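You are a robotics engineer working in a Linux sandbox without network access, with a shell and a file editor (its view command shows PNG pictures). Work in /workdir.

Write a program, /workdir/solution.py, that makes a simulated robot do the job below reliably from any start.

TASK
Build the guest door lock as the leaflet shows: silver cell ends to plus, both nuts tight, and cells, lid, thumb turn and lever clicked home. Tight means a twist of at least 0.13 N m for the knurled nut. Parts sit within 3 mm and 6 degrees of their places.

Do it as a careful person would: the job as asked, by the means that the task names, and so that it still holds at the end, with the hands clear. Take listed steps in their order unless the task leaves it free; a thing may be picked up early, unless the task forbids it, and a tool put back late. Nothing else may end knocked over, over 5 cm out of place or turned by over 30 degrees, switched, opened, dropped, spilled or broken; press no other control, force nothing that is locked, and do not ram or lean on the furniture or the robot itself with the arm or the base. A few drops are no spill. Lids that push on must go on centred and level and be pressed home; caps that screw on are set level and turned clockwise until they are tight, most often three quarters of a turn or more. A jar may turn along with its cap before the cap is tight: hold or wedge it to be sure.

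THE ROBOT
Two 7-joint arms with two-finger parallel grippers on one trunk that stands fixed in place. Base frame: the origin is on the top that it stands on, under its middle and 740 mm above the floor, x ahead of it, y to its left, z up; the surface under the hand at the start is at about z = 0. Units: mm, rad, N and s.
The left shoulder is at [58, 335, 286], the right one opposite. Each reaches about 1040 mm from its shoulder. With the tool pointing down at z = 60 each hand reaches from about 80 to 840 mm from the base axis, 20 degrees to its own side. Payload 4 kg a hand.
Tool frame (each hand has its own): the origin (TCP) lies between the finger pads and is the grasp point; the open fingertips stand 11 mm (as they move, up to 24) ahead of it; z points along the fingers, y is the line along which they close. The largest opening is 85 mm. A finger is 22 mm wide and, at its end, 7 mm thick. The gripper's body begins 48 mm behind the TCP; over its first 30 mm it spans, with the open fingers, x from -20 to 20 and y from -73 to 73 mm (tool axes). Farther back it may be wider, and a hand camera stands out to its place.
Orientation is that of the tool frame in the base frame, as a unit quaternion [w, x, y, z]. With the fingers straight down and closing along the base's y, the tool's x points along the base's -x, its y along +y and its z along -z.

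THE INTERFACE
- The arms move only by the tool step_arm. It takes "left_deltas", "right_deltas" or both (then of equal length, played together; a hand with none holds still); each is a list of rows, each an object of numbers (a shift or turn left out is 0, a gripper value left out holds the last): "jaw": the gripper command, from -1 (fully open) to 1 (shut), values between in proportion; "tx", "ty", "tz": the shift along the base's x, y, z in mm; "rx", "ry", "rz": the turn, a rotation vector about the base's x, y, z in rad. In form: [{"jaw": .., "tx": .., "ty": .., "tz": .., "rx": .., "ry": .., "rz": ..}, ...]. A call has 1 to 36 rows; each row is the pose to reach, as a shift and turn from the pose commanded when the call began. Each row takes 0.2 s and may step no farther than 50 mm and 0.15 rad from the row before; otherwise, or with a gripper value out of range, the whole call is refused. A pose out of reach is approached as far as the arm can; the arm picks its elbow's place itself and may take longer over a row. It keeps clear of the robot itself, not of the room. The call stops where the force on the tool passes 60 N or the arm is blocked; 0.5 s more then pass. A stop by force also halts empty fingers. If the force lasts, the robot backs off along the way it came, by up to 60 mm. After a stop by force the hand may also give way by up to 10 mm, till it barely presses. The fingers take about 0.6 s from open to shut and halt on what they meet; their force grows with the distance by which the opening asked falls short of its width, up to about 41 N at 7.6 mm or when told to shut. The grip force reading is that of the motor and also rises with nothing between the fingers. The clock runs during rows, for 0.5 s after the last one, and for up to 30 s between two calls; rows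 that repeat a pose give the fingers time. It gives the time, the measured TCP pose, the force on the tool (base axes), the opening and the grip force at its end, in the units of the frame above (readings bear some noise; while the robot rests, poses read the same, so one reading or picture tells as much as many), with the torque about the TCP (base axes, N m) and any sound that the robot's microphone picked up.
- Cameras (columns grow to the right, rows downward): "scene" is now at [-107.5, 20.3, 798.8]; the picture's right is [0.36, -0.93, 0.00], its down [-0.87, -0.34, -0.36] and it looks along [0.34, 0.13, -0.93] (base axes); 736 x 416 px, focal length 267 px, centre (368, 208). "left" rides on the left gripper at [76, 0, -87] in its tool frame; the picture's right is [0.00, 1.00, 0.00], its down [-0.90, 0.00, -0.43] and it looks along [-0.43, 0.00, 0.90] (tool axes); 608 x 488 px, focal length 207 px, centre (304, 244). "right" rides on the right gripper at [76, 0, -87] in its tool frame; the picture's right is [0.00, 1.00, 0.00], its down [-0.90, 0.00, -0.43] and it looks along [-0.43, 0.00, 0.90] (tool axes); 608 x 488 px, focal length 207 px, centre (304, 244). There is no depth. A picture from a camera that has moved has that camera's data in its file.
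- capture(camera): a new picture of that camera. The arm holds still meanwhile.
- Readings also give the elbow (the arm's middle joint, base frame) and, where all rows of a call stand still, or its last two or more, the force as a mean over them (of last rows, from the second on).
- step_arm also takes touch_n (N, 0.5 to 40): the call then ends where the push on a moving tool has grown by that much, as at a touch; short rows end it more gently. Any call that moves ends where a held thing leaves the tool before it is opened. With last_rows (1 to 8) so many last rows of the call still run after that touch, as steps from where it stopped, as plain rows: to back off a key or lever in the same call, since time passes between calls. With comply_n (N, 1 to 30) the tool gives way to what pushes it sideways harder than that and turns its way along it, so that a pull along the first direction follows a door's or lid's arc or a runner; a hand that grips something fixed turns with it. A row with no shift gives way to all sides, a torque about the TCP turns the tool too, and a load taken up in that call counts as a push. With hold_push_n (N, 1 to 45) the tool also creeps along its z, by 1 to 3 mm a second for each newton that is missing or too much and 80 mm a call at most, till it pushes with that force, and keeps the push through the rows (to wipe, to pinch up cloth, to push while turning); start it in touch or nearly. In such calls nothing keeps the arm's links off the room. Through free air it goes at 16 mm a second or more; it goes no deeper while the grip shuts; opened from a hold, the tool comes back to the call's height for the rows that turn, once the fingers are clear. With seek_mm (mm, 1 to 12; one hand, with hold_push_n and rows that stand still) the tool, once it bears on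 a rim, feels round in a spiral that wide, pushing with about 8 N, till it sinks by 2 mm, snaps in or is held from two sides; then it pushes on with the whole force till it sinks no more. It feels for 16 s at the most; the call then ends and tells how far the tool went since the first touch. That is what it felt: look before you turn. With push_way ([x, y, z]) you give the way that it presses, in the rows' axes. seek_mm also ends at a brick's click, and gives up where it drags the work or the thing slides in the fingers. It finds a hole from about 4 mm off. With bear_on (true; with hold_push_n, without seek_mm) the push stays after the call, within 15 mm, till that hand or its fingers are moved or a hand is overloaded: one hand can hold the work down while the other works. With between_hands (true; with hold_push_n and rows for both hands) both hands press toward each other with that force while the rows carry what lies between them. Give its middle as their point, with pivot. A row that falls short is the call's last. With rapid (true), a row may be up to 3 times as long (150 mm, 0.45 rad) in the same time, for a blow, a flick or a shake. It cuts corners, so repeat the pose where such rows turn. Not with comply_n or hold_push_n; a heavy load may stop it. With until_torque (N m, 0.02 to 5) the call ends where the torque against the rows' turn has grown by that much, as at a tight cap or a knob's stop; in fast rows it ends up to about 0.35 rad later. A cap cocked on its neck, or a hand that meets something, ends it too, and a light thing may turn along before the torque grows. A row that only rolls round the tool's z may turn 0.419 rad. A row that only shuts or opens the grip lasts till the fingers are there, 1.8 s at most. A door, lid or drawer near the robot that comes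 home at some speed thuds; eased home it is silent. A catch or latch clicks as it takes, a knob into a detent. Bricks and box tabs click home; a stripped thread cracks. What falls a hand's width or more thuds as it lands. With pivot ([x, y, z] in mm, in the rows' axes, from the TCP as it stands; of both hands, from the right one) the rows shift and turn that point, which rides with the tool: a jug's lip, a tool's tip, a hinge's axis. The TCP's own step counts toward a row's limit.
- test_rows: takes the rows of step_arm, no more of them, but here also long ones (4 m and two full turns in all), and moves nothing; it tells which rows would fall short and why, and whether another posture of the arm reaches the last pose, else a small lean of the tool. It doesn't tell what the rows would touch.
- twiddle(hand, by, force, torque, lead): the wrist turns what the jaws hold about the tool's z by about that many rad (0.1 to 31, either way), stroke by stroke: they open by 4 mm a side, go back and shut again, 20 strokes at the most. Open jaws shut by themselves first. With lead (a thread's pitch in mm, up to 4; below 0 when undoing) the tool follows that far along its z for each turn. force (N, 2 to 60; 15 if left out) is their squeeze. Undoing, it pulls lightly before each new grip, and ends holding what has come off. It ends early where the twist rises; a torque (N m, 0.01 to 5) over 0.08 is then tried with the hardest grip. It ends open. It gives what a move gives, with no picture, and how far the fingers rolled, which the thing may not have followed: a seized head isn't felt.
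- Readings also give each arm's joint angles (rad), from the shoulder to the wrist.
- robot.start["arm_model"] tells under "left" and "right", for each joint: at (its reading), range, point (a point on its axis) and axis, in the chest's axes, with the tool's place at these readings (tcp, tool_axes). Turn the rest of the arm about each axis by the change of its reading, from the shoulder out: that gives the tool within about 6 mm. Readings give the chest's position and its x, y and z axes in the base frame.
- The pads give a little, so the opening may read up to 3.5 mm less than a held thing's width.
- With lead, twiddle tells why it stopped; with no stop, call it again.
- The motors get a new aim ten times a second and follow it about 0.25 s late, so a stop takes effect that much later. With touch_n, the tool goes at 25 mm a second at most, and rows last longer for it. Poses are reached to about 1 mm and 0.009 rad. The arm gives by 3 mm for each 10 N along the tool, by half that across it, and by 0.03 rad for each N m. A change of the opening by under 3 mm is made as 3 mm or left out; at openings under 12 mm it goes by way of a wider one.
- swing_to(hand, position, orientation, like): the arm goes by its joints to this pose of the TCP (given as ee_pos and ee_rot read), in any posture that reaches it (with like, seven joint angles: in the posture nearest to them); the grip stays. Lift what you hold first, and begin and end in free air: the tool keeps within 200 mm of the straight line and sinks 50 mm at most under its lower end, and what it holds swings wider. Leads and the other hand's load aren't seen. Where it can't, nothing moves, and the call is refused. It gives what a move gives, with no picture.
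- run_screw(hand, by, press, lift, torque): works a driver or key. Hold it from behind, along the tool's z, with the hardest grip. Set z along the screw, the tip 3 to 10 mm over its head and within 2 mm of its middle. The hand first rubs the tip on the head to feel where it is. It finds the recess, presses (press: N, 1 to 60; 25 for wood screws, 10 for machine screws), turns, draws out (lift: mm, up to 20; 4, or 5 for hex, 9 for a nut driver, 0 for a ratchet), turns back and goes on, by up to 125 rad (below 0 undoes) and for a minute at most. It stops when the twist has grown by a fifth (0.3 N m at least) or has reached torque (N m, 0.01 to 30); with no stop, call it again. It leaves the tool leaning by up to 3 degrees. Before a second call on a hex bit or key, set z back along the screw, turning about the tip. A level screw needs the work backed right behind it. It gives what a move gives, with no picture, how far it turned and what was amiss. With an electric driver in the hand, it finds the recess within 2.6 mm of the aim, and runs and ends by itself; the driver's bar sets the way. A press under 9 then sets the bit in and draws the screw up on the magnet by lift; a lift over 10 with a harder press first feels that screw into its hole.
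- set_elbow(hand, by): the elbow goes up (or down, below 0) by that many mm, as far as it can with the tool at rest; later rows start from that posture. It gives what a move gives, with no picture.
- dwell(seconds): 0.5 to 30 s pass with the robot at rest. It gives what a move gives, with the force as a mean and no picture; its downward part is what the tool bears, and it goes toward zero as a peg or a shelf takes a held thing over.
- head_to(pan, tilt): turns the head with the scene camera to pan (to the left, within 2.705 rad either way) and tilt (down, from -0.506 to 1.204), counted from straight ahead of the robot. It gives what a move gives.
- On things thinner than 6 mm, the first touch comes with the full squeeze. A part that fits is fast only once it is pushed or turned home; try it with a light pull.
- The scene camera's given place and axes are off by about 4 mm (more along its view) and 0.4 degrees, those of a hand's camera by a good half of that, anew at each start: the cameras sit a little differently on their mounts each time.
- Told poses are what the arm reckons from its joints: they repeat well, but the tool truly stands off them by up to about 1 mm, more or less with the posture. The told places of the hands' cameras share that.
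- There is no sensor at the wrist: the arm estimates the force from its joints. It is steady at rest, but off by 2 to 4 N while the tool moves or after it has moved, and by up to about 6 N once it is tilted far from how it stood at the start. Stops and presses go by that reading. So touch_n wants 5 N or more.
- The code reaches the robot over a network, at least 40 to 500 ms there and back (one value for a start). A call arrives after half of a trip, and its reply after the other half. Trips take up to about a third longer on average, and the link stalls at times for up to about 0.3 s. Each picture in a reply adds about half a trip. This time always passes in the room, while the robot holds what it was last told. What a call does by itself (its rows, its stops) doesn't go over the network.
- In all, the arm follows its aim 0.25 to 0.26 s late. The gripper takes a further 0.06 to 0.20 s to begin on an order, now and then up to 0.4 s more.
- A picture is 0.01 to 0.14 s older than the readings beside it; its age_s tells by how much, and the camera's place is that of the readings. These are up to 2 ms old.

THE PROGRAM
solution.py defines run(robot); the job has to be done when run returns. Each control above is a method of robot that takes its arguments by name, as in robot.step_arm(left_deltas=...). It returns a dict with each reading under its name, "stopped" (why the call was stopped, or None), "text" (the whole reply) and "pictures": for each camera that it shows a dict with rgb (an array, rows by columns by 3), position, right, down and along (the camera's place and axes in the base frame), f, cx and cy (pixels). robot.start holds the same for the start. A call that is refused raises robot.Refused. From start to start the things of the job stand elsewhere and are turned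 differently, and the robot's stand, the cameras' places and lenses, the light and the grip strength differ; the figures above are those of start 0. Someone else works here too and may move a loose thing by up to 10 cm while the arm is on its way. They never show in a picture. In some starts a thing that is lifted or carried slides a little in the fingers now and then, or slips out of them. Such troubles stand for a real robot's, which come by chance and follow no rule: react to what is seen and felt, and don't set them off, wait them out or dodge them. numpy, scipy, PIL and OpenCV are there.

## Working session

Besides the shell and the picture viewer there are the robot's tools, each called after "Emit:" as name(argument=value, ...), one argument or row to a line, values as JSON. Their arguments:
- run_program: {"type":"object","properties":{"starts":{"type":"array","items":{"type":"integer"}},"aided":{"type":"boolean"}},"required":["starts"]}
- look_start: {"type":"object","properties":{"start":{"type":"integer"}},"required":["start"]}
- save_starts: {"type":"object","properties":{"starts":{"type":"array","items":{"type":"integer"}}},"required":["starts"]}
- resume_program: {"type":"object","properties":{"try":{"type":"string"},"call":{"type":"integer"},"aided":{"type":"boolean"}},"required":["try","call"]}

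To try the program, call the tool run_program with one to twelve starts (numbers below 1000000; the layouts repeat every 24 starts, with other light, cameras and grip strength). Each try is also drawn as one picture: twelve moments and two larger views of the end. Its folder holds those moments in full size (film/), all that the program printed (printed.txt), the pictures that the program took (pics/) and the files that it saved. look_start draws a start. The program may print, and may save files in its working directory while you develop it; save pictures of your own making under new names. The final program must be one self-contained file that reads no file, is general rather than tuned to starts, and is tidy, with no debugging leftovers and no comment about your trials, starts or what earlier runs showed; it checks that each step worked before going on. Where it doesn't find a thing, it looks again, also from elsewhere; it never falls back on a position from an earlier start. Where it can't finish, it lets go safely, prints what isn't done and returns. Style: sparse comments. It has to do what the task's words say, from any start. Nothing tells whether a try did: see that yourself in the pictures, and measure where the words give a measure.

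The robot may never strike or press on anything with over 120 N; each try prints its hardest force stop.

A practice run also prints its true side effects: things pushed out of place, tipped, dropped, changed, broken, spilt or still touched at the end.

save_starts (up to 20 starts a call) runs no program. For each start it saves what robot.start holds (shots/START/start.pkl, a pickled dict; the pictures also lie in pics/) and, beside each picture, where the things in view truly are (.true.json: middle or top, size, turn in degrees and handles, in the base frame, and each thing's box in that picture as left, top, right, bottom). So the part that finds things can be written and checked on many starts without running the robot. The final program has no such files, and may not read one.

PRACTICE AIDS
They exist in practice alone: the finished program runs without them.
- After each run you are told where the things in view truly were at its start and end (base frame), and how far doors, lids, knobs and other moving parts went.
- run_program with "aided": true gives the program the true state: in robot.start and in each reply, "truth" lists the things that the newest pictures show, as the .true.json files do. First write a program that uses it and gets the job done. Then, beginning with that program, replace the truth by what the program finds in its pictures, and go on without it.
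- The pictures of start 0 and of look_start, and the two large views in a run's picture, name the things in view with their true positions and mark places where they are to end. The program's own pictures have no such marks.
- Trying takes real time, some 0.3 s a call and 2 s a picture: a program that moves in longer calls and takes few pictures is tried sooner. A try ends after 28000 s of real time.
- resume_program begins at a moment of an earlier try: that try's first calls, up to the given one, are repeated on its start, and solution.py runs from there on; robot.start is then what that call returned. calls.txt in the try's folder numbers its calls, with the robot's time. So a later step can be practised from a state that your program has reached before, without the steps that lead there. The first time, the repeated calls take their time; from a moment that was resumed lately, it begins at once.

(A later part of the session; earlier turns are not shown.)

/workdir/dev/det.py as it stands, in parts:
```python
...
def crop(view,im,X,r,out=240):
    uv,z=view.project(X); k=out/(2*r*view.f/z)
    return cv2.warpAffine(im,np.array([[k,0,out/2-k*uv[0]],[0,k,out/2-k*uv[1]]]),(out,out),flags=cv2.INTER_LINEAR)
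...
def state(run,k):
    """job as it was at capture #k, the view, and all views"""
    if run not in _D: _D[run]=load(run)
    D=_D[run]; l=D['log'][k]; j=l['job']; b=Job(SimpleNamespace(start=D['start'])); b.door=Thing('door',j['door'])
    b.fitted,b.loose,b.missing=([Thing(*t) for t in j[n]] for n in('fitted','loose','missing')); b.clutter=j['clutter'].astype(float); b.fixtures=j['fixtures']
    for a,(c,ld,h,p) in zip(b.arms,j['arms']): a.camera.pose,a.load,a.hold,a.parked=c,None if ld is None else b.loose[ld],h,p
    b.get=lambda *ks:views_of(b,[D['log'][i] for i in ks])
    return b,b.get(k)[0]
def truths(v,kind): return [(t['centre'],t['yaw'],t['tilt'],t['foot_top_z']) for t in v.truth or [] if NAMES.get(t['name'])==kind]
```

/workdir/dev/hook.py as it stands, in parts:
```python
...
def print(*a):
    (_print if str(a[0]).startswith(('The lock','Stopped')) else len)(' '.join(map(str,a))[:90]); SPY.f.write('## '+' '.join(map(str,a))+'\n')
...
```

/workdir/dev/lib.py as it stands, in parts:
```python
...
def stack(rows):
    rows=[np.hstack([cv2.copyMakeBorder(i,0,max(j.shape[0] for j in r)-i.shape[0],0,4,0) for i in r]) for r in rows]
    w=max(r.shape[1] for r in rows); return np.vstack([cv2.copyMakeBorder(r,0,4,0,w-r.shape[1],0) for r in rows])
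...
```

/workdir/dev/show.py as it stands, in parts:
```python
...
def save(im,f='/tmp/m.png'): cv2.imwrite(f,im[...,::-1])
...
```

```bash
cd /workdir; cat src/p_job.py
```

```text
# ---------------------------------------------------------------- the job

# Where a part goes in the door's frame; how far over that it is clear of the lock, and how far when it has gone in.
Step = namedtuple('Step', 'kind seat clear entered')
HOLDER_X, ON_CLIPS, CELL_DROP = 90.1, 6.4, 8.0
STEPS = [
    Step('cassette', shift(SPINDLE_X, 0, PLATE), 8, 2.4),
    Step('board', shift(-20.4, 0, 68), 9, 2.4),
    Step('spindle', shift(SPINDLE_X, 0, 44), 38, 6),
    Step('tailpiece', shift(TAILPIECE_X, 0, 44), 24, 6),
    Step('holder', shift(HOLDER_X, 0, PLATE), 8, 2.2),
    *[Step('cell', shift(HOLDER_X + 2.5 + x, y, PLATE + 3.8), 15, CELL_DROP + 0.4)
      for x in (-27.2, 27.2) for y in (11, -11)],
    Step('cover', shift(-63.1, 0, TOP), 58, 3),
    *[Step('nut', shift(x, 0, COVER_TOP), 13, 7) for x in STUD_XS],
    Step('lid', shift(92, 0, TOP), 31, 3),
    Step('thumb turn', shift(TAILPIECE_X, 0, COVER_TOP), 18, 6),
    Step('lever', shift(SPINDLE_X, 0, COVER_TOP), 32, 8),
]
# How parts sit on their seats before they are clicked or screwed home.
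NOT_HOME = {'cell': shift(z=ON_CLIPS), 'nut': shift(z=5), 'lever': shift(z=1) @ turn(x=-0.07)}
CLICKING = ('cell', 'lid', 'thumb turn', 'lever')
POCKETED = ('cassette', 'board', 'holder', 'cover')
ATTEMPTS = 14
NUT_TORQUE, NUT_GRIP = 0.2, 27.0
RINGS = [apply(turn(z=2 * pi * k / count), radius * X) for radius, count in ((1.3, 6), (2.6, 9)) for k in range(count)]


class Handler(Lookout):
    """Takes parts up, passes them on and lays them down."""

    def approach(self, part, way):
        """Brings the fingers down to a part, unless a last picture shows that things lie otherwise. Tells which."""
        arm, part.pose = way.arm, way.part
        self.go_over(arm, way.tool)
        above = raised(way.tool, max(part.skin[:, 2].max() + 30, 80) - tips(way.tool, 85)[2, 3])
        while above[2, 3] < TRAVEL_Z - 20 and self.crowding(above, 85) > 1:
            above = raised(above, 20)
        unstopped(arm.move(self.vantage(arm, above, part), opening=85, rest=2))
        if not self.confirm(part, arm.look()):
            return False
        tool = part.pose @ way.grip.tool
        if self.crowding(tool, way.opening, part) == np.inf:
            return False
        unstopped(arm.move(raised(tool, above[2, 3] - tool[2, 3]), opening=way.opening, rest=3))
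        arm.move(tool, step=5, touch_n=9)
        if arm.tool[2, 3] - tool[2, 3] > 1.5:
            arm.move(tool, step=3, touch_n=9)
        trace('  at', untwist(inv(tool) @ arm.tool))  # dbg
        if arm.tool[2, 3] - tool[2, 3] > 2.5:
            raise Lost(part, 'the fingers met something')
        return True

    def vantage(self, arm, above, part):
        """A pose near that one from which the camera sees the part, even behind the door."""
        def fault(tool):
            hidden = 1 - self.shown(arm, tool, part.skin[::5])
            return min(9, arm.posture(aloft(tool), tool)[1] / 5 + self.crowding(tool, 85)) + 10 * hidden

        if self.shown(arm, above, part.skin[::5]) > 0.8:
            return above
        back = -unit(above[:3, 0] * [1, 1, 0])
        return min((shift(*step * back + rise * UP) @ above for step in (0, 40, 80, 120) for rise in (0, 40)), key=fault)

    def grasp(self, part, way):
        arm, grip = way.arm, way.grip
        arm.set_jaws(0)
        if not max(2, grip.width - 4.5) < arm.opening < grip.width + 2.5:
            trace('  width', arm.opening, grip.width)  # dbg
            arm.set_jaws(way.opening)
            raise Lost(part, 'the fingers missed it')
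        off = untwist(inv(arm.tool) @ part.pose @ grip.tool) * [1, 0, 1, 0, 1, 0]
        arm.load, arm.hold = part, twist(off) @ inv(grip.tool)

    def drag(self, part, first, last):
        arm, step = first.arm, shift(*(last.tool - first.tool)[:3, 3])
        arm.rows([arm.tool] * 3 + line(arm.tool, [step @ arm.tool], 4), hold_push_n=10)
        unstopped(arm.move(raised(arm.tool, 30), step=10))
        part.pose = step @ part.pose
        self.drags += 1

    def check_hold(self, arm, view):
        """Finds where the load sits between the fingers. Tells how far that is from where it was taken to be."""
        part, hand = arm.load, view.hand.pose
        part.pose, frame = hand @ arm.hold, tips(hand, arm.opening) @ shift(z=-5)
        frame = frame @ turn(y=np.arctan2(-frame[2, 0], -frame[2, 2]))
        sideways = 6 * (part.kind in (*POCKETED, 'lid', 'lever'))
        support = refit(part, [view], self.things(part), frame, (0.9, 0.4, 0.6), (0.01, 0.006, 0.01),
                        (sideways, 0, 10, 0, 0.08, 0), np.linspace(-0.48, 0.48, 7))
        change = untwist(inv(frame) @ part.pose @ inv(hand @ arm.hold) @ frame)
        trace('  in hand', change * [1, 1, 1, 57, 57, 57], part.dbg, SPY.off(part))  # dbg
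        if support < 0.25:
            raise Trouble('it does not sit in the fingers as it should')
        arm.hold = inv(hand) @ part.pose
        return norm(change * [1, 1, 1, 30, 30, 0])

    def hand_over(self, part, first, air, second):
        giver, taker = first.arm, second.arm
        self.carry(giver, air @ inv(giver.hold))
        self.check_hold(giver, giver.look())
        second = second._replace(opening=min(85, second.grip.width + 20))
        back = part.pose @ second.grip.tool @ shift(z=-70)
        taker.swing(back, taker.joints_for(back))
        unstopped(taker.move(back @ shift(z=30), opening=second.opening, rest=3))
        view = taker.look()
        sweep(part, [view], [], view.pose @ shift(*apply(inv(view.pose), part.middle)), (7, 7, 0, 0, 0, 0.08))
        fit([part], [view], [], [play(part, shift(*part.middle), 2.0, 0.03)])
        trace('  seen by taker', edge_support(part, [view], []), untwist(inv(air) @ part.pose), SPY.off(part))  # dbg
        tool = part.pose @ second.grip.tool
        try:
            unstopped(taker.move(tool @ shift(z=-35), step=10))
            taker.move(tool, step=4, touch_n=9)
            if norm((taker.tool - tool)[:3, 3]) > 4:
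                raise Trouble('the other hand did not get to it')
            self.grasp(part, second)
        except Trouble:
            taker.move(back, step=10)
            raise
        giver.load = None
        giver.set_jaws(min(85, first.grip.width + 20))
        unstopped(giver.move(giver.tool @ shift(z=-90), step=20))

    def lay_down(self, way, rest):
        """Lets go of the load on the bench. Tells whether it surely lies as planned."""
        arm, part, tool = way.arm, way.arm.load, way.part @ inv(way.arm.hold)
        self.carry(arm, raised(tool, 25))
        arm.move(tool, step=3, touch_n=7)
        arm.let_go(way.opening)
        part.pose = rest
        return angle_between(way.part, rest) < 0.15

    def put_aside(self, arm):
        """Sets the load down on a free spot."""
        part = arm.load
        arm.move(raised(arm.tool, 60), step=5, touch_n=20)
        places = lay_downs(self, part, [(0, arm, Grip(inv(arm.hold), arm.opening + 1, 0))])
        if not places:
            raise NoWay('there is no place to put it down')
        self.lay_down(*min(places, key=lambda place: place[0] + norm(place[1].joints - arm.joints))[1:])
        return part


class Job(Handler):
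    def plan(self, step):
        """The next part, and how best to move it: direct to its seat, by a handover, or first by a detour or a drag."""
        grips, cell, plans = GRIPS[step.kind], step.kind == 'cell', []
        seat = raised(self.door.pose @ step.seat, CELL_DROP * cell)
        for part in self.hunt(step.kind):
            source = Station(self, part, part.pose, (14, 7))
            target = Station(self, part, seat, (4 if cell else 5,), 0.1 if part.kind == 'nut' else 0.9)
            cost, ways = min(best_ways(self.arms, grips, source, target), default=(np.inf, None))
            plans.append((cost - 4 * (part.middle[2] > TOP), 'direct', ways, source, target))
        for *_, source, target in plans[:] if min(plan[0] for plan in plans) > 7 else []:
            if not best_ways(self.arms, grips, source, limit=12):
                cost, ways = plan_drag(self, source.part)
                plans.append((max(cost, 0) + 20 + 15 * self.drags, 'drag', ways, source, target))
            if source.part.shape.radius > 24:
                cost, ways = plan_handover(self.arms, grips, source, target)
                plans.append((cost + 3, 'handover', ways, source, target))
            cost, ways = plan_detour(self, grips, source, target, min(plan[0] for plan in plans) - 2)
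            plans.append((cost + 2, 'detour', ways, source, target))
        cost, how, ways, source, _ = min(plans, key=lambda plan: (plan[2] is None, plan[0]))
        if ways is None:
            self.bad_tools.clear()
            raise Lost(source.part, 'there is no way to take it')
        trace('plan', step.kind, how, ways[0].arm.side, '%.1f' % cost, 'lean %.2f %.2f' % (lean(ways[0].tool), lean(ways[-1].tool)), ways[0].opening, ways[0].tool[:3, 3], ways[-1].tool[:3, 3], SPY.off(source.part))  # dbg
        return source.part, how, ways

    @contextlib.contextmanager
    def trying(self, way):
        """A way that leads to trouble is not chosen again, unless the part merely got lost."""
        try:
            yield
        except Trouble as trouble:
            if not isinstance(trouble, Lost) or 'fingers' in str(trouble):
                self.bad_tools.append((way.arm, way.tool))
            raise

    def attempt(self, step):
        """Tells whether the part is now fitted."""
        part, how, ways = self.plan(step)
        first, last = ways[0], ways[-1]
        with self.trying(first):
            if not self.approach(part, first):
                return False
            if how == 'drag':
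                self.drag(part, *ways)
                self.look_for(part)
                return False
            self.grasp(part, first)
        with self.trying(last):
            if how == 'detour':
                if not self.lay_down(last, ways[1]):
                    self.look_for(part)
                return False
            if how == 'handover':
                self.hand_over(part, *ways)
            arm, seat = last.arm, raised(last.part, -CELL_DROP * (part.kind == 'cell'))
            try:
                self.carry(arm, raised(seat, step.clear + 10) @ inv(arm.hold))
                fast = self.insert(step, arm, seat)
                arm.let_go(last.opening)
            except Lost:
                fast = False  # What slips out over its seat may well fall into it.
                if norm((part.pose - seat)[:2, 3]) > 30:
                    raise
            if not (fast or self.secure(part, arm, seat)):
                raise Lost(part, 'it does not sit right')
        part.pose = seat
        self.loose.remove(part)
        self.fitted.append(part)
        return True

    def sight(self, arm):
        """A picture over the door. The hand's pose in it is put right by the door."""
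        view = arm.look()
        fit([self.door], [view], self.things(self.door), [play(view.hand, view.hand.pose, 1.0, 0.002)])
        return view

    def line_up(self, step, arm, seat):
        """Brings the load just over its seat. Returns the tool's pose that seats it."""
        for _ in range(3):
            view = self.sight(arm)
            change = self.check_hold(arm, view)
            tool = arm.tool @ inv(view.hand.pose) @ seat @ inv(arm.hold)
            if self.crowding(raised(tool, step.entered + 1), arm.opening, arm.load) == np.inf:
                raise Trouble('it has slid too far in the fingers')
            if change < 3:
                break
            unstopped(arm.move(raised(tool, step.clear + 10), step=10, rest=2))
        past_cover = shift(*2 * (step.kind == 'lid') * self.door.pose[:3, 0])
        arm.reach(past_cover @ raised(tool, step.clear), 5)
        if step.kind == 'lid':
            arm.move(past_cover @ raised(tool, 16), raised(tool, 12), step=3, touch_n=8)
        return tool

    def insert(self, step, arm, seat):
        """Puts the load into its seat. Tells whether it has clicked home or is screwed tight."""
        for _ in range(2):
            tool = self.line_up(step, arm, seat)
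            arm.heard = ''
            height = self.feel_in(step, arm, tool)
            if height < step.entered + 1.2 and norm((arm.tool - tool)[:2, 3]) < 5:
                if step.kind != 'nut':
                    return arm.clicked and height < 3
                if height > 2 and self.tighten(arm.load, arm, seat, height):
                    return True
            trace('  again')  # dbg
            arm.move(raised(arm.tool, tool[2, 3] + step.clear + 10 - arm.tool[2, 3]), step=5, touch_n=20, rest=2)
        raise Trouble('it does not go in')

    def feel_in(self, step, arm, tool):
        """Lowers the load, and feels round where it may bear on a rim. Tells how far over its seat it ends."""
        if step.kind == 'cell':
            releases = [raised(tool, height) for height in np.linspace(ON_CLIPS, CELL_DROP, 5)]
            arm.move(next((t for t in releases if self.crowding(t, 18, arm.load) < np.inf), releases[-1]), step=3, touch_n=7)
            trace('  cell', arm.tool[:3, 3] - tool[:3, 3])  # dbg
            return arm.tool[2, 3] - tool[2, 3]
        height = arm.lower(tool, 7)
        heights = [height]  # dbg
        if step.kind in POCKETED:
            arm.seek()
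        height = arm.lower(tool, 12)
        for aside in RINGS:
            heights.append(height)  # dbg
            if height < step.entered:
                break
            arm.move(raised(arm.tool, 3), shift(*aside) @ raised(tool, height + 3), step=3)
            height = arm.lower(tool, 10)
        trace('  heights', np.array(heights), (arm.tool - tool)[:2, 3], arm.read('contact_force'))  # dbg
        return height

    def tighten(self, nut, arm, seat, height):
        """Screws down a nut that sits that far over its seat. If it binds early or does not catch, it is taken off."""
        tool = flat(*seat[:3, 3] + (height + NUT_GRIP) * UP, yaw_of(arm.tool @ DOWN)) @ DOWN
        regrip = not arm.load or lean(arm.tool) > 0.04 or norm((tool - arm.tool)[:3, 3]) > 3.5
        arm.load = None
        if regrip:
            arm.set_jaws(30)
            unstopped(arm.move(raised(tool, arm.tool[2, 3] - tool[2, 3]), rest=2))
            arm.reach(tool, 6)
        stopped, turned = arm.screw(60, NUT_TORQUE)
        trace('  nut', regrip, stopped, turned)  # dbg
        if 'torque asked for' in stopped and turned / (2 * pi) * NUT_PITCH > height - 2.5:
            return True
        if arm.opening > 10:
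            arm.screw(-60, 3 * NUT_TORQUE)
        if not 10 < arm.opening < 21:
            arm.let_go(30)
            raise Lost(nut, 'the nut did not go on')
        arm.load, arm.hold = nut, inv(tool) @ raised(seat, height)
        return False

    def inspect(self, part, arm, seat):
        """Fits a part that was left at its seat to two pictures. Returns its twist from the seat."""
        clear = max(135, apply(seat, part.shape.high)[2] + 30)
        above = raised(arm.tool, clear - tips(arm.tool, 85)[2, 3])
        unstopped(arm.move(above, step=20))
        asides = [shift(*step * above[:3, axis] * [1, 1, 0]) @ above for axis, step in ((0, -70), (1, 60), (1, -60))]
        views = []
        for tool in above, min(asides, key=lambda tool: min(99, arm.posture(tool)[1]) // 1.5):
            unstopped(arm.move(tool, step=25, opening=85, rest=3))
            views.append(self.sight(arm))
        part.pose, centre = seat @ NOT_HOME.get(part.kind, np.eye(4)), shift(*part.shape.middle)
        support = refit(part, views, self.things(part), shift(*part.middle), (2, 2, 0.5 if part.kind in PINS else 1.5),
                        0.04, (9, 9, ((seat - part.pose)[2, 3], 7), 0, 0, 0.09 * (part.shape.radius > 40)))
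        off = untwist(inv(seat @ centre) @ part.pose @ centre)
        trace('  seated', off * [1, 1, 1, 57, 57, 57], 'support %.2f' % support, SPY.off(Thing(part.kind, seat)))  # dbg
        if support < 0.27:
            raise Lost(part, 'it is not at its seat')
        return off * [1, 1, 1, part.kind != 'cell', 1, part.kind != 'nut']

    def poke(self, part, arm, seat):
        """Pushes a part home with the shut fingertips. Tells whether it clicked."""
        points = apply(arm.tool, gripper(0.0).skin)
        tip = points[points[:, 2] < points[:, 2].min() + 1].mean(0)
        tool = shift(*apply(seat, part.shape.high * UP) - tip) @ arm.tool
        unstopped(arm.move(raised(tool, arm.tool[2, 3] - tool[2, 3]), opening=0, rest=3))
        arm.reach(raised(tool, 14), 15)
        arm.heard = ''
        clicked = arm.click(tool)
        unstopped(arm.move(raised(arm.tool, 20), step=10))
        return clicked

    def secure(self, part, arm, seat):
        """Checks a part that was left at its seat, and clicks or screws it home where that is still to do."""
        off = self.inspect(part, arm, seat)
        if part.kind not in (*CLICKING, 'nut'):
            return norm(off[:2]) < 2.8 and off[2] < 3 and norm(off[3:]) < radians(5.5)
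        if norm(off[:2]) > 3.5 or norm(off[3:]) > 0.15:
            return False
        if part.kind in CLICKING:
            return self.poke(part, arm, seat)
        if self.tighten(part, arm, seat, np.clip(off[2], 0, 5.5)):
            arm.let_go(30)
        return not arm.load

    def do(self, step):
        self.bad_tools, self.drags, lost = [], 0, None
        for _ in range(ATTEMPTS):
            try:
                self.recover(lost)
                lost = None
                if self.attempt(step):
                    return
            except Gone:
                raise
            except Trouble as trouble:
                print(f'{step.kind}: {trouble}')
                lost = getattr(trouble, 'part', lost)
        raise Trouble(f'the {step.kind} could not be fitted')

    def recover(self, lost):
        """Empties the hands, and looks for what is lost."""
        for arm in self.arms:
            if arm.load:
                lost = self.put_aside(arm)
        if lost:
            self.look_for(lost)

    def stand_clear(self):
        for arm in sorted(self.arms, key=lambda arm: arm.parked):
            for _ in range(3):
                with contextlib.suppress(Trouble):
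                    if arm.load:
                        self.put_aside(arm)
                    arm.park()


def run(robot):
    job = Job(robot)
    globals()['JOB'] = job  # dbg
    try:
        job.survey()
        for step in STEPS:
            globals()['TAG'] = step.kind  # dbg
            job.do(step)
        print('The lock is built.')
    except Trouble as trouble:
        print(f'Stopped: {trouble}. Not fitted:', ', '.join(step.kind for step in STEPS[len(job.fitted):]))
    finally:
        job.stand_clear()
```

```bash
cd /workdir; sed -n 466,512p runs/025_start37/trace.txt | cut -c1-260; ls runs/025_start37 runs/025_start37/film; ls runs/025_start37/pics | tail -100 | head -30
```

```text
368 t1110.9 step_ l  p[332.1, -242.3, 29.2] F[-0.6, 0.9, 0.0] w26.0 g0.0 ey-15.2 
369 t1112.6 step_ l  p[331.6, -242.3, 54.1] F[-1.7, 1.7, 1.2] w26.0 g0.1 ey-6.0 
## plan nut direct left 1.1 lean 0.00 0.00 31.6 [ 337.5  -242.5    27.05] [244.9   83.97 113.22] 
370 t1115.9 step_ l  p[332.2, -241.9, 210.9] F[-2.0, 2.3, 1.4] w26.0 g0.0 ey40.2 
371 t1117.1 step_ l  p[336.7, -243.4, 209.8] F[-0.9, 1.6, 0.7] w26.0 g0.0 ey33.9 
372 t1118.8 step_ l  p[337.9, -241.9, 90.3] F[-0.3, 1.6, -0.4] w85.2 g0.1 ey13.0 
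373 capture left #63
##   confirm nut 1.4 [0.81 0.61 0.01] [ 0.41  0.46 -0.02  0.  ] [1.4] 
374 t1121.9 step_ l  p[338.0, -241.9, 91.3] F[0.2, 0.4, -0.9] w31.6 g0.0 ey12.0 
375 t1125.1 step_ l {'touch_n': 9} p[337.7, -242.0, 27.2] F[-1.8, 1.2, -0.2] w31.6 g0.0 ey-2.1 
##   at [ 0.21  0.04 -0.17  0.    0.   -0.01]
376 t1126.6 step_ l  p[337.6, -242.0, 27.2] F[-1.9, 1.3, -0.3] w16.8 g29.6 ey-2.1 
377 t1132.7 step_ l  p[244.6, 84.2, 136.7] F[1.0, 1.8, -0.1] w16.8 g29.6 ey236.0 
378 capture left #64
##   in hand [-0.61 -0.06 -0.37  0.    0.    0.  ] [0.56, 0.49] 
379 t1134.7 step_ l  p[244.6, 84.4, 125.6] F[0.6, 0.8, 0.8] w16.8 g29.8 ey229.2 
380 t1136.2 step_ l {'touch_n': 7} p[244.3, 83.9, 118.9] F[-0.8, -0.2, 1.1] w16.8 g30.0 ey224.1 stopped in row 4 (left hand): TOUCH
381 t1137.5 step_ l {'touch_n': 12} p[244.7, 83.8, 117.4] F[1.1, -0.6, -2.1] w16.8 g29.6 ey223.0 stopped in row 3 (left hand): TOUCH
##   heights [5.84 4.34] [ 0.43 -0.77] [ 1.1 -0.6 -2.1]
382 t1159.5 twidd l {'by': 5.2, 'force': 20, 'torque': 0.2, 'lead': 0.8} p[242.8, 85.0, 119.6] F[-0.5, 1.9, 0.6] w0.0 g24.0 ey292.1 fingers rolled: 2.094 | strokes: 2 | stopped: the grip shut on nothing
##     joints [ 0.25  0.46 -0.88  2.2   0.54  0.72  0.6 ] [239.2 292.1 665.1] 2.094
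##   nut False the grip shut on nothing 2.094
383 t1161.0 step_ l  p[242.8, 85.0, 119.6] F[-0.5, 1.9, 0.6] w29.9 g0.1 ey292.1 
384 t1162.7 step_ l  p[242.8, 84.8, 144.2] F[-0.2, 1.5, 0.6] w29.9 g0.0 ey306.9 
385 t1163.5 step_ l  p[242.9, 85.1, 146.6] F[2.2, 0.9, -0.3] w29.9 g0.0 ey309.3 
386 t1165.5 step_ l  p[242.9, 85.0, 146.4] F[2.2, 0.9, -0.3] w85.2 g0.0 ey308.2 
387 capture left #65
388 t1167.7 step_ l  p[278.2, 145.0, 145.8] F[-1.5, 0.3, 0.9] w85.2 g0.0 ey350.9 
389 capture left #66
##   seated [ 8.76 -8.97 12.79 -0.16 -0.09 -0.04] support 0.18 
## nut: it is not at its seat
## look near [253.66  75.   105.61]
390 t1170.0 step_ l  p[278.2, 145.1, 210.1] F[-0.6, 1.6, -0.8] w85.2 g0.0 ey363.0 
391 t1177.0 swing l  p[213.7, 75.1, 209.6] F[-0.3, 0.9, 0.8] w85.2 g0.1 ey297.0 
392 t1178.3 step_ l  p[213.1, 74.9, 171.0] F[-1.4, 0.3, 0.4] w85.2 g0.0 ey272.7 
393 capture left #67
394 t1179.4 step_ l  p[212.9, 74.8, 209.8] F[0.0, 1.5, -0.4] w85.2 g0.1 ey298.0 
395 t1189.8 swing l  p[293.8, 74.4, 210.0] F[-1.2, 1.8, 1.0] w85.2 g0.1 ey272.2 
396 t1191.3 step_ l  p[293.9, 75.7, 169.9] F[-0.5, 2.1, -0.3] w85.2 g0.2 ey254.8 
397 capture left #68
## look all over nut
398 t1196.4 step_ l  p[293.6, 75.6, 210.8] F[-0.1, 0.4, -0.3] w85.2 g0.0 ey275.0 
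399 t1209.3 swing l  p[144.2, 579.9, 210.1] F[-0.8, 1.7, 1.5] w85.2 g0.0 ey342.2 
400 t1210.6 step_ l  p[145.4, 579.5, 209.9] F[0.2, 1.0, 1.5] w85.2 g0.1 ey342.2 
401 capture left #69
402 t1215.7 swing l  p[375.0, 99.1, 209.9] F[0.0, 1.4, 0.9] w85.2 g0.2 ey261.9 
403 t1216.9 step_ l  p[375.0, 99.5, 210.0] F[0.1, 1.4, 0.9] w85.2 g0.0 ey261.9 
runs/025_start37:
calls.txt
film
film.png
log.pkl
pics
printed.txt
solution.py
trace.txt

runs/025_start37/film:
00_0s.png
01_40s.png
02_79s.png
03_140s.png
04_215s.png
05_317s.png
06_491s.png
07_683s.png
08_936s.png
09_1127s.png
10_1327s.png
11_1476s.png
285_right.json
285_right.png
293_right.json
293_right.png
302_right.json
302_right.png
304_right.json
304_right.png
315_right.json
315_right.png
322_right.json
322_right.png
332_right.json
332_right.png
334_right.json
334_right.png
345_left.json
345_left.png
353_left.json
353_left.png
365_left.json
365_left.png
367_left.json
367_left.png
372_right.json
372_right.png
380_right.json
380_right.png
410_left.json
410_left.png
```

```bash
cd /workdir; cat src/g_arm.py; cat dev/det.py
```

```text
# ---------------------------------------------------------------- arms

UPPER_ARM, FOREARM, WRIST_TO_TCP = 421.0, 314.5, 309.5
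TRAVEL_Z = 210.0
NUT_PITCH = 0.8
SWIVELS = sorted(np.linspace(-1.2, 1.2, 13), key=abs)
MAST = np.linspace((0, 0, 0), (-110, 0, 830), 22)


class Trouble(Exception):
    """A step did not work out."""


class NoWay(Trouble):
    """The robot refused a move."""


class Gone(Trouble):
    """A part is nowhere on the bench."""


class Lost(Trouble):
    """A part has to be looked for, near where it last was."""

    def __init__(self, part, why):
        super().__init__(why)
        self.part = part


def unstopped(stopped):
    if stopped:
        raise Trouble(stopped)


def between(a, b, part):
    step = np.r_[b[:3, 3] - a[:3, 3], rotvec(b @ inv(a))] * part
    pose = turn(*step[3:]) @ a
    pose[:3, 3] = a[:3, 3] + step[:3]
    return pose


def line(start, goals, step, angle=0.13):
    poses = []
    for goal in goals:
        length = max(norm(goal[:3, 3] - start[:3, 3]) / step, angle_between(goal, start) / angle)
        count = max(1, int(np.ceil(length)))
        poses += [between(start, goal, (k + 1) / count) for k in range(count)]
        start = goal
    return poses


def aloft(tool):
    return raised(tool, max(0.0, TRAVEL_Z - tool[2, 3]))


def lean(tool):
    return np.arccos(np.clip(-tool[2, 2], -1, 1))


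def along_links(points):
    return np.vstack([np.linspace(a, b, 10) for a, b in zip(points, points[1:])])


class Arm:
    def __init__(self, bench, side):
        self.bench, self.side = bench, side
        self.sign = 1 if side == 'left' else -1
        model = bench.robot.start['arm_model'][side]
        self.shoulder = np.array(bench.reading['chest position']) + [*model['point'][0][:2], model['point'][1][2]]
        self.limits = np.array(model['range'])
        self.signs = np.array([-self.sign, 1, self.sign, 1, self.sign, 1, self.sign])
        self.flange = np.eye(4)
        self.flange[:3, :3] = self.chain(self.joints)[1][:3, :3].T @ self.tool[:3, :3]
        self.camera = SimpleNamespace(pose=MOUNT)
        self.parked = False
        self.load = self.hold = None
        self.heard = ''

    def read(self, name):
        return np.array(self.bench.reading[f'{self.side}_{name}'], float)

    @property
    def tool(self):
        pose = shift(*self.read('ee_pos'))
        pose[:3, :3] = Rotation.from_quat(np.roll(self.read('ee_rot'), -1)).as_matrix()
        return pose

    @property
    def joints(self):
        return self.read('joint angles')

    @property
    def opening(self):
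        return float(self.read('opening'))

    @property
    def hand(self):
        return Thing('hand', self.tool, gripper(round(self.opening, 1)))

    @property
    def links(self):
        points = self.chain(self.joints)[0]
        return [Thing('link', shift(*a) @ tilted(b - a), Shape([post(0, 0, 56, (-50, norm(b - a) + 50), 'white', 0)]))
                for a, b in zip(points[:2], points[1:])]

    def chain(self, joints):
        """Shoulder, elbow, wrist and TCP at these joint angles, and the tool's pose."""
        q = joints * self.signs
        pose, points = shift(*self.shoulder), [self.shoulder]
        for k, length in enumerate((UPPER_ARM, FOREARM, WRIST_TO_TCP)):
            pose = pose @ turn(z=q[2 * k]) @ turn(y=q[2 * k + 1]) @ shift(z=length)
            points.append(pose[:3, 3])
        return np.array(points), pose @ turn(z=q[6]) @ self.flange

    def span(self, tool):
        return norm(tool[:3, 3] - WRIST_TO_TCP * tool[:3, 2] - self.shoulder)

    def reaches(self, tool):
        return 250 < self.span(tool) < 724

    def solve(self, tool, swivel):
        """Joint angles for a pose, with the elbow swung by that angle from its highest place."""
        wrist = tool[:3, 3] - WRIST_TO_TCP * tool[:3, 2] - self.shoulder
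        span, way = np.clip(norm(wrist), 200, 734), unit(wrist)
        along = (UPPER_ARM ** 2 - FOREARM ** 2 + span ** 2) / (2 * span)
        side = unit(np.cross(UP, way))
        out = np.cos(swivel) * np.cross(way, side) + np.sin(swivel) * side
        elbow = along * way + np.sqrt(UPPER_ARM ** 2 - along ** 2) * out
        frame, q = np.eye(4), []
        for k, link in enumerate((elbow, wrist - elbow, tool[:3, 2])):
            x, y, z = unit(link) @ frame[:3, :3]
            roll, bend = np.arctan2(y, x), np.arccos(np.clip(z, -1, 1))
            if k == 0 and abs(bend) < 0.02:
                roll = np.arctan2(way[1], way[0])
            if k != 1 and np.cos(roll - (np.arctan2(way[1], way[0]) if k == 0 else 0)) < -0.3:
                roll, bend = wrap(roll + pi), -bend
            frame = frame @ turn(z=roll) @ turn(y=bend)
            q += [roll, bend]
        return np.r_[q, yaw_of(inv(frame) @ tool @ inv(self.flange))] * self.signs

    def allows(self, joints):
        """Within the joints' ranges, clear of the mast, and the elbow no farther out than shoulder or wrist."""
        slack = np.minimum(joints - self.limits[:, 0], self.limits[:, 1] - joints)
        if (slack < [0.2, 0.1, 0.2, 0.02, 0.2, 0.08, 0.25]).any():
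            return False
        points = self.chain(joints)[0]
        shoulder, elbow, wrist, _ = self.sign * points[:, 1]
        return elbow < max(shoulder, wrist) + 2 and cdist(along_links(points)[:-3], MAST).min() > 100

    def posture(self, *tools):
        """Joint angles for the first pose, with a swivel that suits all of them, and how awkward that is."""
        spans = [self.span(tool) for tool in tools]
        slack = min(min(spans) - 250, 724 - max(spans))
        if slack > 0:
            for swivel in SWIVELS:
                if all(self.allows(self.solve(tool, swivel)) for tool in tools):
                    joints = self.solve(tools[0], swivel)
                    strain = np.maximum(np.abs(joints[[2, 3, 6]]) - [0.4, 2.3, 2.2], 0) @ [1, 10, 1]
                    return joints, max(0, 1 - slack / 40) + swivel ** 2 + strain
        return None, np.inf

    def joints_for(self, *tools):
        joints = self.posture(*tools)[0]
        if joints is None:
            raise NoWay('out of reach')
        return joints

    def call(self, name, **args):
        try:
            reply = self.bench.reading = getattr(self.bench.robot, name)(**args)
        except self.bench.robot.Refused as refusal:
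            raise NoWay(str(refusal)) from None
        self.heard += reply['text']
        self.parked = False
        if self.load:
            self.load.pose = self.tool @ self.hold
            if 'left the tool' in (reply['stopped'] or '') or self.opening < 1.5:
                part, self.load = self.load, None
                raise Lost(part, 'it slipped out')
        return reply['stopped']

    def rows(self, poses, opening=None, **options):
        """Runs through the poses, one to a row. Returns why it stopped, if it did."""
        start, stopped = self.tool, None
        while poses and not stopped:
            batch, poses, rows = poses[:36], poses[36:], []
            for pose in batch:
                step = np.r_[pose[:3, 3] - start[:3, 3], rotvec(pose @ inv(start))]
                rows.append(dict(zip(('tx', 'ty', 'tz', 'rx', 'ry', 'rz'), map(float, step))))
                if opening is not None:
                    rows[-1]['jaw'] = float(np.clip(1 - opening / 42.5, -1, 1))
            stopped = self.call('step_arm', **{self.side + '_deltas': rows}, **options)
            start = batch[-1]
        return stopped

    def move(self, *goals, step=40.0, rest=0, opening=None, **options):
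        return self.rows(line(self.tool, goals, step) + [goals[-1]] * rest, opening, **options)

    def set_jaws(self, opening):
        return self.rows([self.tool] * 3, opening)

    def reach(self, goal, step):
        """Moves to a pose and takes out what it falls short by."""
        for _ in range(3):
            unstopped(self.move(goal, step=step))
            if norm((self.tool - goal)[:3, 3] * [1, 1, 0.25]) < 0.4:
                break
        if norm((self.tool - goal)[:3, 3]) > 3:
            raise NoWay('the arm falls short')

    def lower(self, tool, force):
        """Goes straight down until it pushes with that force. Tells how far over the pose it ends."""
        self.move(raised(self.tool, min(0, tool[2, 3] - self.tool[2, 3]) - force - 4), step=3, touch_n=force)
        return self.tool[2, 3] - tool[2, 3]

    def seek(self):
        self.rows([self.tool] * 5, hold_push_n=10, seek_mm=4, push_way=[0, 0, -1])

    def screw(self, angle, torque):
        """Turns what lies between the jaws, a few strokes at a time. Tells why it ended, and how far it turned."""
        way, turned = float(np.sign(angle)), 0.0
        for _ in range(int(abs(angle) / 4)):
            stopped = self.call('twiddle', hand=self.side, by=5.2 * way, force=20, torque=torque, lead=NUT_PITCH * way) or ''
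            turned += abs(self.bench.reading.get('fingers rolled') or 0)
            trace('    joints', self.joints, self.read('elbow'), turned)  # dbg
            if turned > abs(angle) or any(words in stopped for words in ('torque asked for', 'nothing', 'off')):
                break
            self.call('set_elbow', hand=self.side, by=200)
            trace('    joints', self.joints, self.read('elbow'))  # dbg
        return stopped, turned

    @property
    def clicked(self):
        return 'snap' in self.heard or 'click' in self.heard

    def click(self, tool):
        """Presses down until something clicks home."""
        for force in (30, 38):
            height = self.lower(tool, force)
            trace('  click', force, round(height, 1), [l for l in self.heard.split('\n') if 'heard' in l])  # dbg
            if self.clicked:
                return height < 3
        return False

    def let_go(self, opening):
        self.load = None
        self.set_jaws(max(opening, self.opening))
        unstopped(self.move(raised(self.tool, 25), step=6))

    def swing(self, tool, joints, splits=2):
        quaternion = np.roll(Rotation.from_matrix(tool[:3, :3]).as_quat(), 1)
        try:
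            unstopped(self.call('swing_to', hand=self.side, position=tool[:3, 3].tolist(),
                                orientation=quaternion.tolist(), like=joints.tolist()))
        except NoWay:
            if not splits:
                raise
            halfway = (self.joints + joints) / 2
            self.swing(aloft(self.chain(halfway)[1]), halfway, 0)
            self.swing(tool, joints, splits - 1)

    def roll(self, angle):
        """Turns the last joint alone; in rows, the elbow would swing out."""
        self.swing(self.tool @ turn(z=angle * self.signs[6]), self.joints + angle * np.eye(7)[6], 0)

    def rise(self):
        if self.tool[2, 3] < TRAVEL_Z - 5:
            unstopped(self.move(aloft(self.tool)))

    def park(self):
        """Goes up high over its own base, where the other arm passes under it."""
        if not self.parked:
            self.rise()
            joints = np.array([-0.2 * self.sign, 0.08, 0, 0.85, 0, 1.55, 0]) * self.signs
            joints[6] = np.clip(self.joints[6], -1.6, 1.6)
            self.swing(self.chain(joints)[1], joints)
            self.parked = True

    def look(self):
        return View(self.bench.robot.capture(camera=self.side)['pictures'][self.side], self.bench, self)
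from lib import *
import io,contextlib,os
DOORS={0:(295,50),1:(295,-50),2:(295,-350),3:(295,-50),4:(245,0),5:(245,-200),6:(295,-250),7:(245,-100),8:(245,-300),9:(295,-150),10:(295,-350),11:(295,-250)}
exec(open('/workdir/dev/aid.py').read().split('def _find_door')[0])
def load(run):
    f=open(f'/workdir/runs/{run}/log.pkl','rb'); D=pickle.load(f)
    if 'log' in D: return D
    D=dict(start=D,log=[])
    with contextlib.suppress(EOFError):
        while 1: D['log'].append(pickle.load(f))
    return D
def views_of(b,L):
    V=[]
    for l in L:
        a=[a for a in b.arms if a.side==l['h']]; b.reading=l['last']
        v=View(l['pic'],b,a[0] if a else None); v.truth=l['truth']; v.tag=l['tag']; V.append(v)
    return V
def surveyed(run):
    D=load(run); b=Job(SimpleNamespace(start=D['start'])); s=int(run.split('start')[1])%24
    L=D['log'][:1]+[l for l in D['log'][:18] if l['h']!='scene'][:16]; V=views_of(b,L); b.scene=V[0]; V=V[1:]
    c=f'/workdir/runs/{run}/cal.pkl'
    if os.path.exists(c):
        d,cams,hands=pickle.load(open(c,'rb')); b.door=Thing('door',d)
        for a,p in zip(b.arms,cams): a.camera.pose=p
        for v,p in zip(V,hands): v.hand.pose=p
    else:
        b.door=Thing('door',deg(*DOORS[s],-90)); b.calibrate(V)
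        pickle.dump((b.door.pose,[a.camera.pose for a in b.arms],[v.hand.pose for v in V]),open(c,'wb'))
    seen=[]
    for l in L[::-1]:
        for t in l['truth'] or []:
            if not any(u['name']==t['name'] and (t['name'] not in('lock cell','knurled nut') or norm(np.subtract(u['centre'],t['centre']))<10) for u in seen): seen.append(t)
    b.truth=seen
    return b,V
def true_things(run,b,V):
    c=f'/workdir/runs/{run}/true.pkl'
    if os.path.exists(c): return sum([[Thing('rest',p)] if k=='cell rest' else [Thing('rest',p@turn(z=pi/2)),Thing('prop',p@turn(z=pi/2)@STANDS['prop'][1])] if k=='lever rest' else [Thing(k,p)] for k,p in pickle.load(open(c,'rb'))],[])
    T=[th for th in (from_truth(t,V) for t in b.truth if t['name']!='leaflet') if th]
    for t in T:
        if t.kind=='lever rest': t.pose=t.pose@turn(z=0)
        vs=sorted(V,key=lambda v:norm(v.pose[:3,3]-t.middle))[:5]
        k=.15 if t.kind=='lever' else .002
        fit([t],vs,T+[b.door],[play(t,shift(*t.middle),(1,1,.3 if k<.1 else 3),(k,k,.02))])
    pickle.dump([(t.kind,t.pose) for t in T],open(c,'wb')); return T
PAL=np.array([[200,230,255],[160,40,20],[230,140,60],[230,220,0],[0,200,0],[0,60,255],[255,0,0],[120,120,120],[-40,-40,-40],[-80,-80,-80],[100,100,100]],float)
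def lookim(C): return cv2.resize(np.uint8((C.looks@PAL).clip(0,255).reshape(*C.size[::-1],3)),tuple(C.view.size),interpolation=0)
def crop(view,im,X,r,out=240):
    uv,z=view.project(X); k=out/(2*r*view.f/z)
    return cv2.warpAffine(im,np.array([[k,0,out/2-k*uv[0]],[0,k,out/2-k*uv[1]]]),(out,out),flags=cv2.INTER_LINEAR)
def peek(s,kinds,n=3,found=False):
    run=f'016_start{s}' if s<48 else f'017_start{s}'; b,V=surveyed(run); T=true_things(run,b,V); C=b.canvases(V); R=[]
    F=[Thing(k,p) for k,p in pickle.load(open(f'/tmp/found_{s}.pkl','rb'))]
    for kind in kinds:
        kind,i=(kind,0) if isinstance(kind,str) else kind
        t=[u for u in T if u.kind==kind][i]; row=[]; r=t.shape.radius*1.3+20
        for c in best_of(t,C)[:n]: row+=[overlay(c.view,[u for u in F if u.kind==kind] if found else [],F,t.middle,r,240),crop(c.view,lookim(c),t.middle,r)]
        R.append(row)
    return R
def run_of(s): return s if '_' in str(s) else f'016_start{s}' if int(s)<48 else f'017_start{s}'
ALLS=[*range(24,36),48,49,50,51,52,53,54,56,57,58,59]

_D={}
def state(run,k):
    """job as it was at capture #k, the view, and all views"""
    if run not in _D: _D[run]=load(run)
    D=_D[run]; l=D['log'][k]; j=l['job']; b=Job(SimpleNamespace(start=D['start'])); b.door=Thing('door',j['door'])
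    b.fitted,b.loose,b.missing=([Thing(*t) for t in j[n]] for n in('fitted','loose','missing')); b.clutter=j['clutter'].astype(float); b.fixtures=j['fixtures']
    for a,(c,ld,h,p) in zip(b.arms,j['arms']): a.camera.pose,a.load,a.hold,a.parked=c,None if ld is None else b.loose[ld],h,p
    b.get=lambda *ks:views_of(b,[D['log'][i] for i in ks])
    return b,b.get(k)[0]
def truths(v,kind): return [(t['centre'],t['yaw'],t['tilt'],t['foot_top_z']) for t in v.truth or [] if NAMES.get(t['name'])==kind]
```

```bash
cd /workdir; sed -n 378,400p runs/025_start37/calls.txt | cut -c1-300; ls runs/025_start37/pics | grep png | sed -n 60,75p; cat runs/025_start37/printed.txt | tail
```

```text
378 1132.8 s capture
379 1134.7 s step_arm
380 1136.2 s step_arm
381 1137.5 s step_arm
382 1159.5 s twiddle
383 1161.0 s step_arm
384 1162.7 s step_arm
385 1163.5 s step_arm
386 1165.5 s step_arm
387 1165.7 s capture
388 1167.7 s step_arm
389 1167.9 s capture
390 1170.0 s step_arm
391 1177.0 s swing_to
392 1178.3 s step_arm
393 1178.4 s capture
394 1179.4 s step_arm
395 1189.8 s swing_to
396 1191.3 s step_arm
397 1191.4 s capture
398 1196.4 s step_arm
399 1209.3 s swing_to
400 1210.6 s step_arm
345_left.png
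353_left.png
365_left.png
367_left.png
372_right.png
380_right.png
410_left.png
423_left.png
429_left.png
438_left.png
440_left.png
444_left.png
449_left.png
453_left.png
456_left.png
459_left.png
Stopped: the nut is not to be found. Not fitted: nut, lid, thumb turn, lever
real 1923 s, cpu 212 s, 329 MB
```

```bash
cd /workdir/dev; export OMP_NUM_THREADS=1; cat lib.py | head -60; ./p <<'EOF'
from det import *
run='025_start37'
b,v=state(run,64)
R=[]
row=[]
for k in (64,65,66,67,68):
    v=b.get(k)[0]
    print(k,truths(v,'nut'))
    row.append(crop(v,v.rgb if hasattr(v,'rgb') else v.image,np.array([243,70,92.]),50,300))
save(stack([row[:3],row[3:]+[row[0]]]))
EOF
```

```text
import glob, sys, pickle, json
sys.path.insert(0,'/workdir/dev')
for _f in sorted(glob.glob('/workdir/src/*.py')):
    exec(compile(open(_f).read(),_f,'exec'))
from show import mont, save
trace=print
SPY=SimpleNamespace(off=lambda p:'')
Lookout.log=[]
np.set_printoptions(precision=2,suppress=True,linewidth=170)
def quat(q,p):
    T=np.eye(4); T[:3,:3]=Rotation.from_quat([*q[1:],q[0]]).as_matrix(); T[:3,3]=p; return T
class FakeArm:
    def __init__(s): s.camera=SimpleNamespace(pose=MOUNT.copy()); s.opening=85.1
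    mount=property(lambda s:s.camera.pose,lambda s,v:setattr(s.camera,'pose',v))
def overlay(view,things,others=None,X=None,r=None,out=500,gamma=1):
    if X is None: X=things[0].middle; r=r or things[0].shape.radius*1.15
    uv,z=view.project(X); k=out/(2*r*view.f/z)
    M=np.array([[k,0,out/2-k*uv[0]],[0,k,out/2-k*uv[1]]])
    im=cv2.warpAffine((255*(view.rgb/255)**gamma).astype('u1'),M,(out,out),flags=cv2.INTER_CUBIC)
    for t in things:
        o=Outline(t,view,others if others is not None else things)
        if not len(o.points): continue
        p=view.project(apply(t.pose,o.points))[0]@M[:,:2].T+M[:,2]
        for q,w in zip(p,o.weight): cv2.circle(im,(int(q[0]*8),int(q[1]*8)),7,(255,0,255) if w>.3 else (0,255,255),-1,cv2.LINE_AA,3)
    return im
def metrology(thing,views,others=[],free=True,cam=False,fingers=0,sig=1.0,lock=(),reaches=(5,4,3,2,2,1.5,1.5,1.5,1.5),vs=(.3,.001),pose_sig=(50,50,1e-3,1e-5,1e-5,1)):
    """fit pose, solids' spans, camera mount and small per-view offsets"""
    sh=thing.shape; n=len(sh.solids); lo0,hi0=sh.lo.copy(),sh.hi.copy(); arm=views[0].arm
    base=[v.hand.pose.copy() for v in views]; pose0=thing.pose.copy()
    N=12+6*n+6*len(views)
    for it,reach in enumerate(reaches):
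        sh=thing.shape; H=np.zeros((N,N)); g=np.zeros(N); rs=[]
        for vi,v in enumerate(views):
            o=Outline(thing,v,others)
            if len(o.points)<3: continue
            X,off,cl,gain=o.measure(reach); w=o.weight*cl*robust(off,reach)/.3**2
            J=np.zeros((len(X),N)); J[:,:6]=jacobian(thing.pose,X,gain); J[:,6:12]=-jacobian(v.pose,X,gain)
            J[:,12+6*n+6*vi:18+6*n+6*vi]=-jacobian(v.hand.pose,X,gain)
            u=(o.points-sh.lo[o.solid])/(sh.hi-sh.lo)[o.solid]; gl=gain@thing.pose[:3,:3]
            for k in range(3):
                J[np.arange(len(X)),12+6*o.solid+k]=gl[:,k]*(1-u[:,k]); J[np.arange(len(X)),15+6*o.solid+k]=gl[:,k]*u[:,k]
            H+=J.T@(J*w[:,None]); g+=J.T@(w*off); rs.append(np.sqrt((w*off**2).sum()/w.sum()))
        s=sig if free and it>=2 else 1e-4
        S=np.r_[pose_sig,np.array([3,3,3,.006,.006,.006])*(1 if cam else 1e-5),np.full(6*n,s),np.tile(np.repeat(vs,3),len(views))]
        for i,k in lock: S[12+6*i+k]=1e-4
        x=np.r_[untwist(inv(pose0)@thing.pose),untwist(inv(MOUNT)@arm.mount)*cam,np.c_[sh.lo-lo0,sh.hi-hi0].ravel(),np.ravel([untwist(inv(b)@v.hand.pose) for b,v in zip(base,views)])]
        H+=np.diag(1/S**2); g-=x/S**2
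        def tie(d):
            r=np.zeros(N)
            for k,c in d.items(): r[k]=c
            H[:]+=np.outer(r,r)*1e6
        for i,so in enumerate(sh.solids):
            b=12+6*i
            for k in range(3):
                if so.hi[k]-so.lo[k]<.1: tie({b+k:1,b+3+k:-1})
            if so.axis is not None:
                u,v=(so.axis+1)%3,(so.axis+2)%3; tie({b+u:1,b+3+u:-1,b+v:-1,b+3+v:1})
        zs=[(12+6*i+2+3*e,(lo0,hi0)[e][i,2]) for i in range(n) for e in (0,1)]
        for (a,za),(b,zb) in itertools.combinations(zs,2):
            if abs(za-zb)<1e-6: tie({a:1,b:-1})
64 []
65 []
66 []
67 []
68 [][ WARN:0@1.735] global loadsave.cpp:1063 imwrite_ Unsupported depth image for selected encoder is fallbacked to CV_8U.
```

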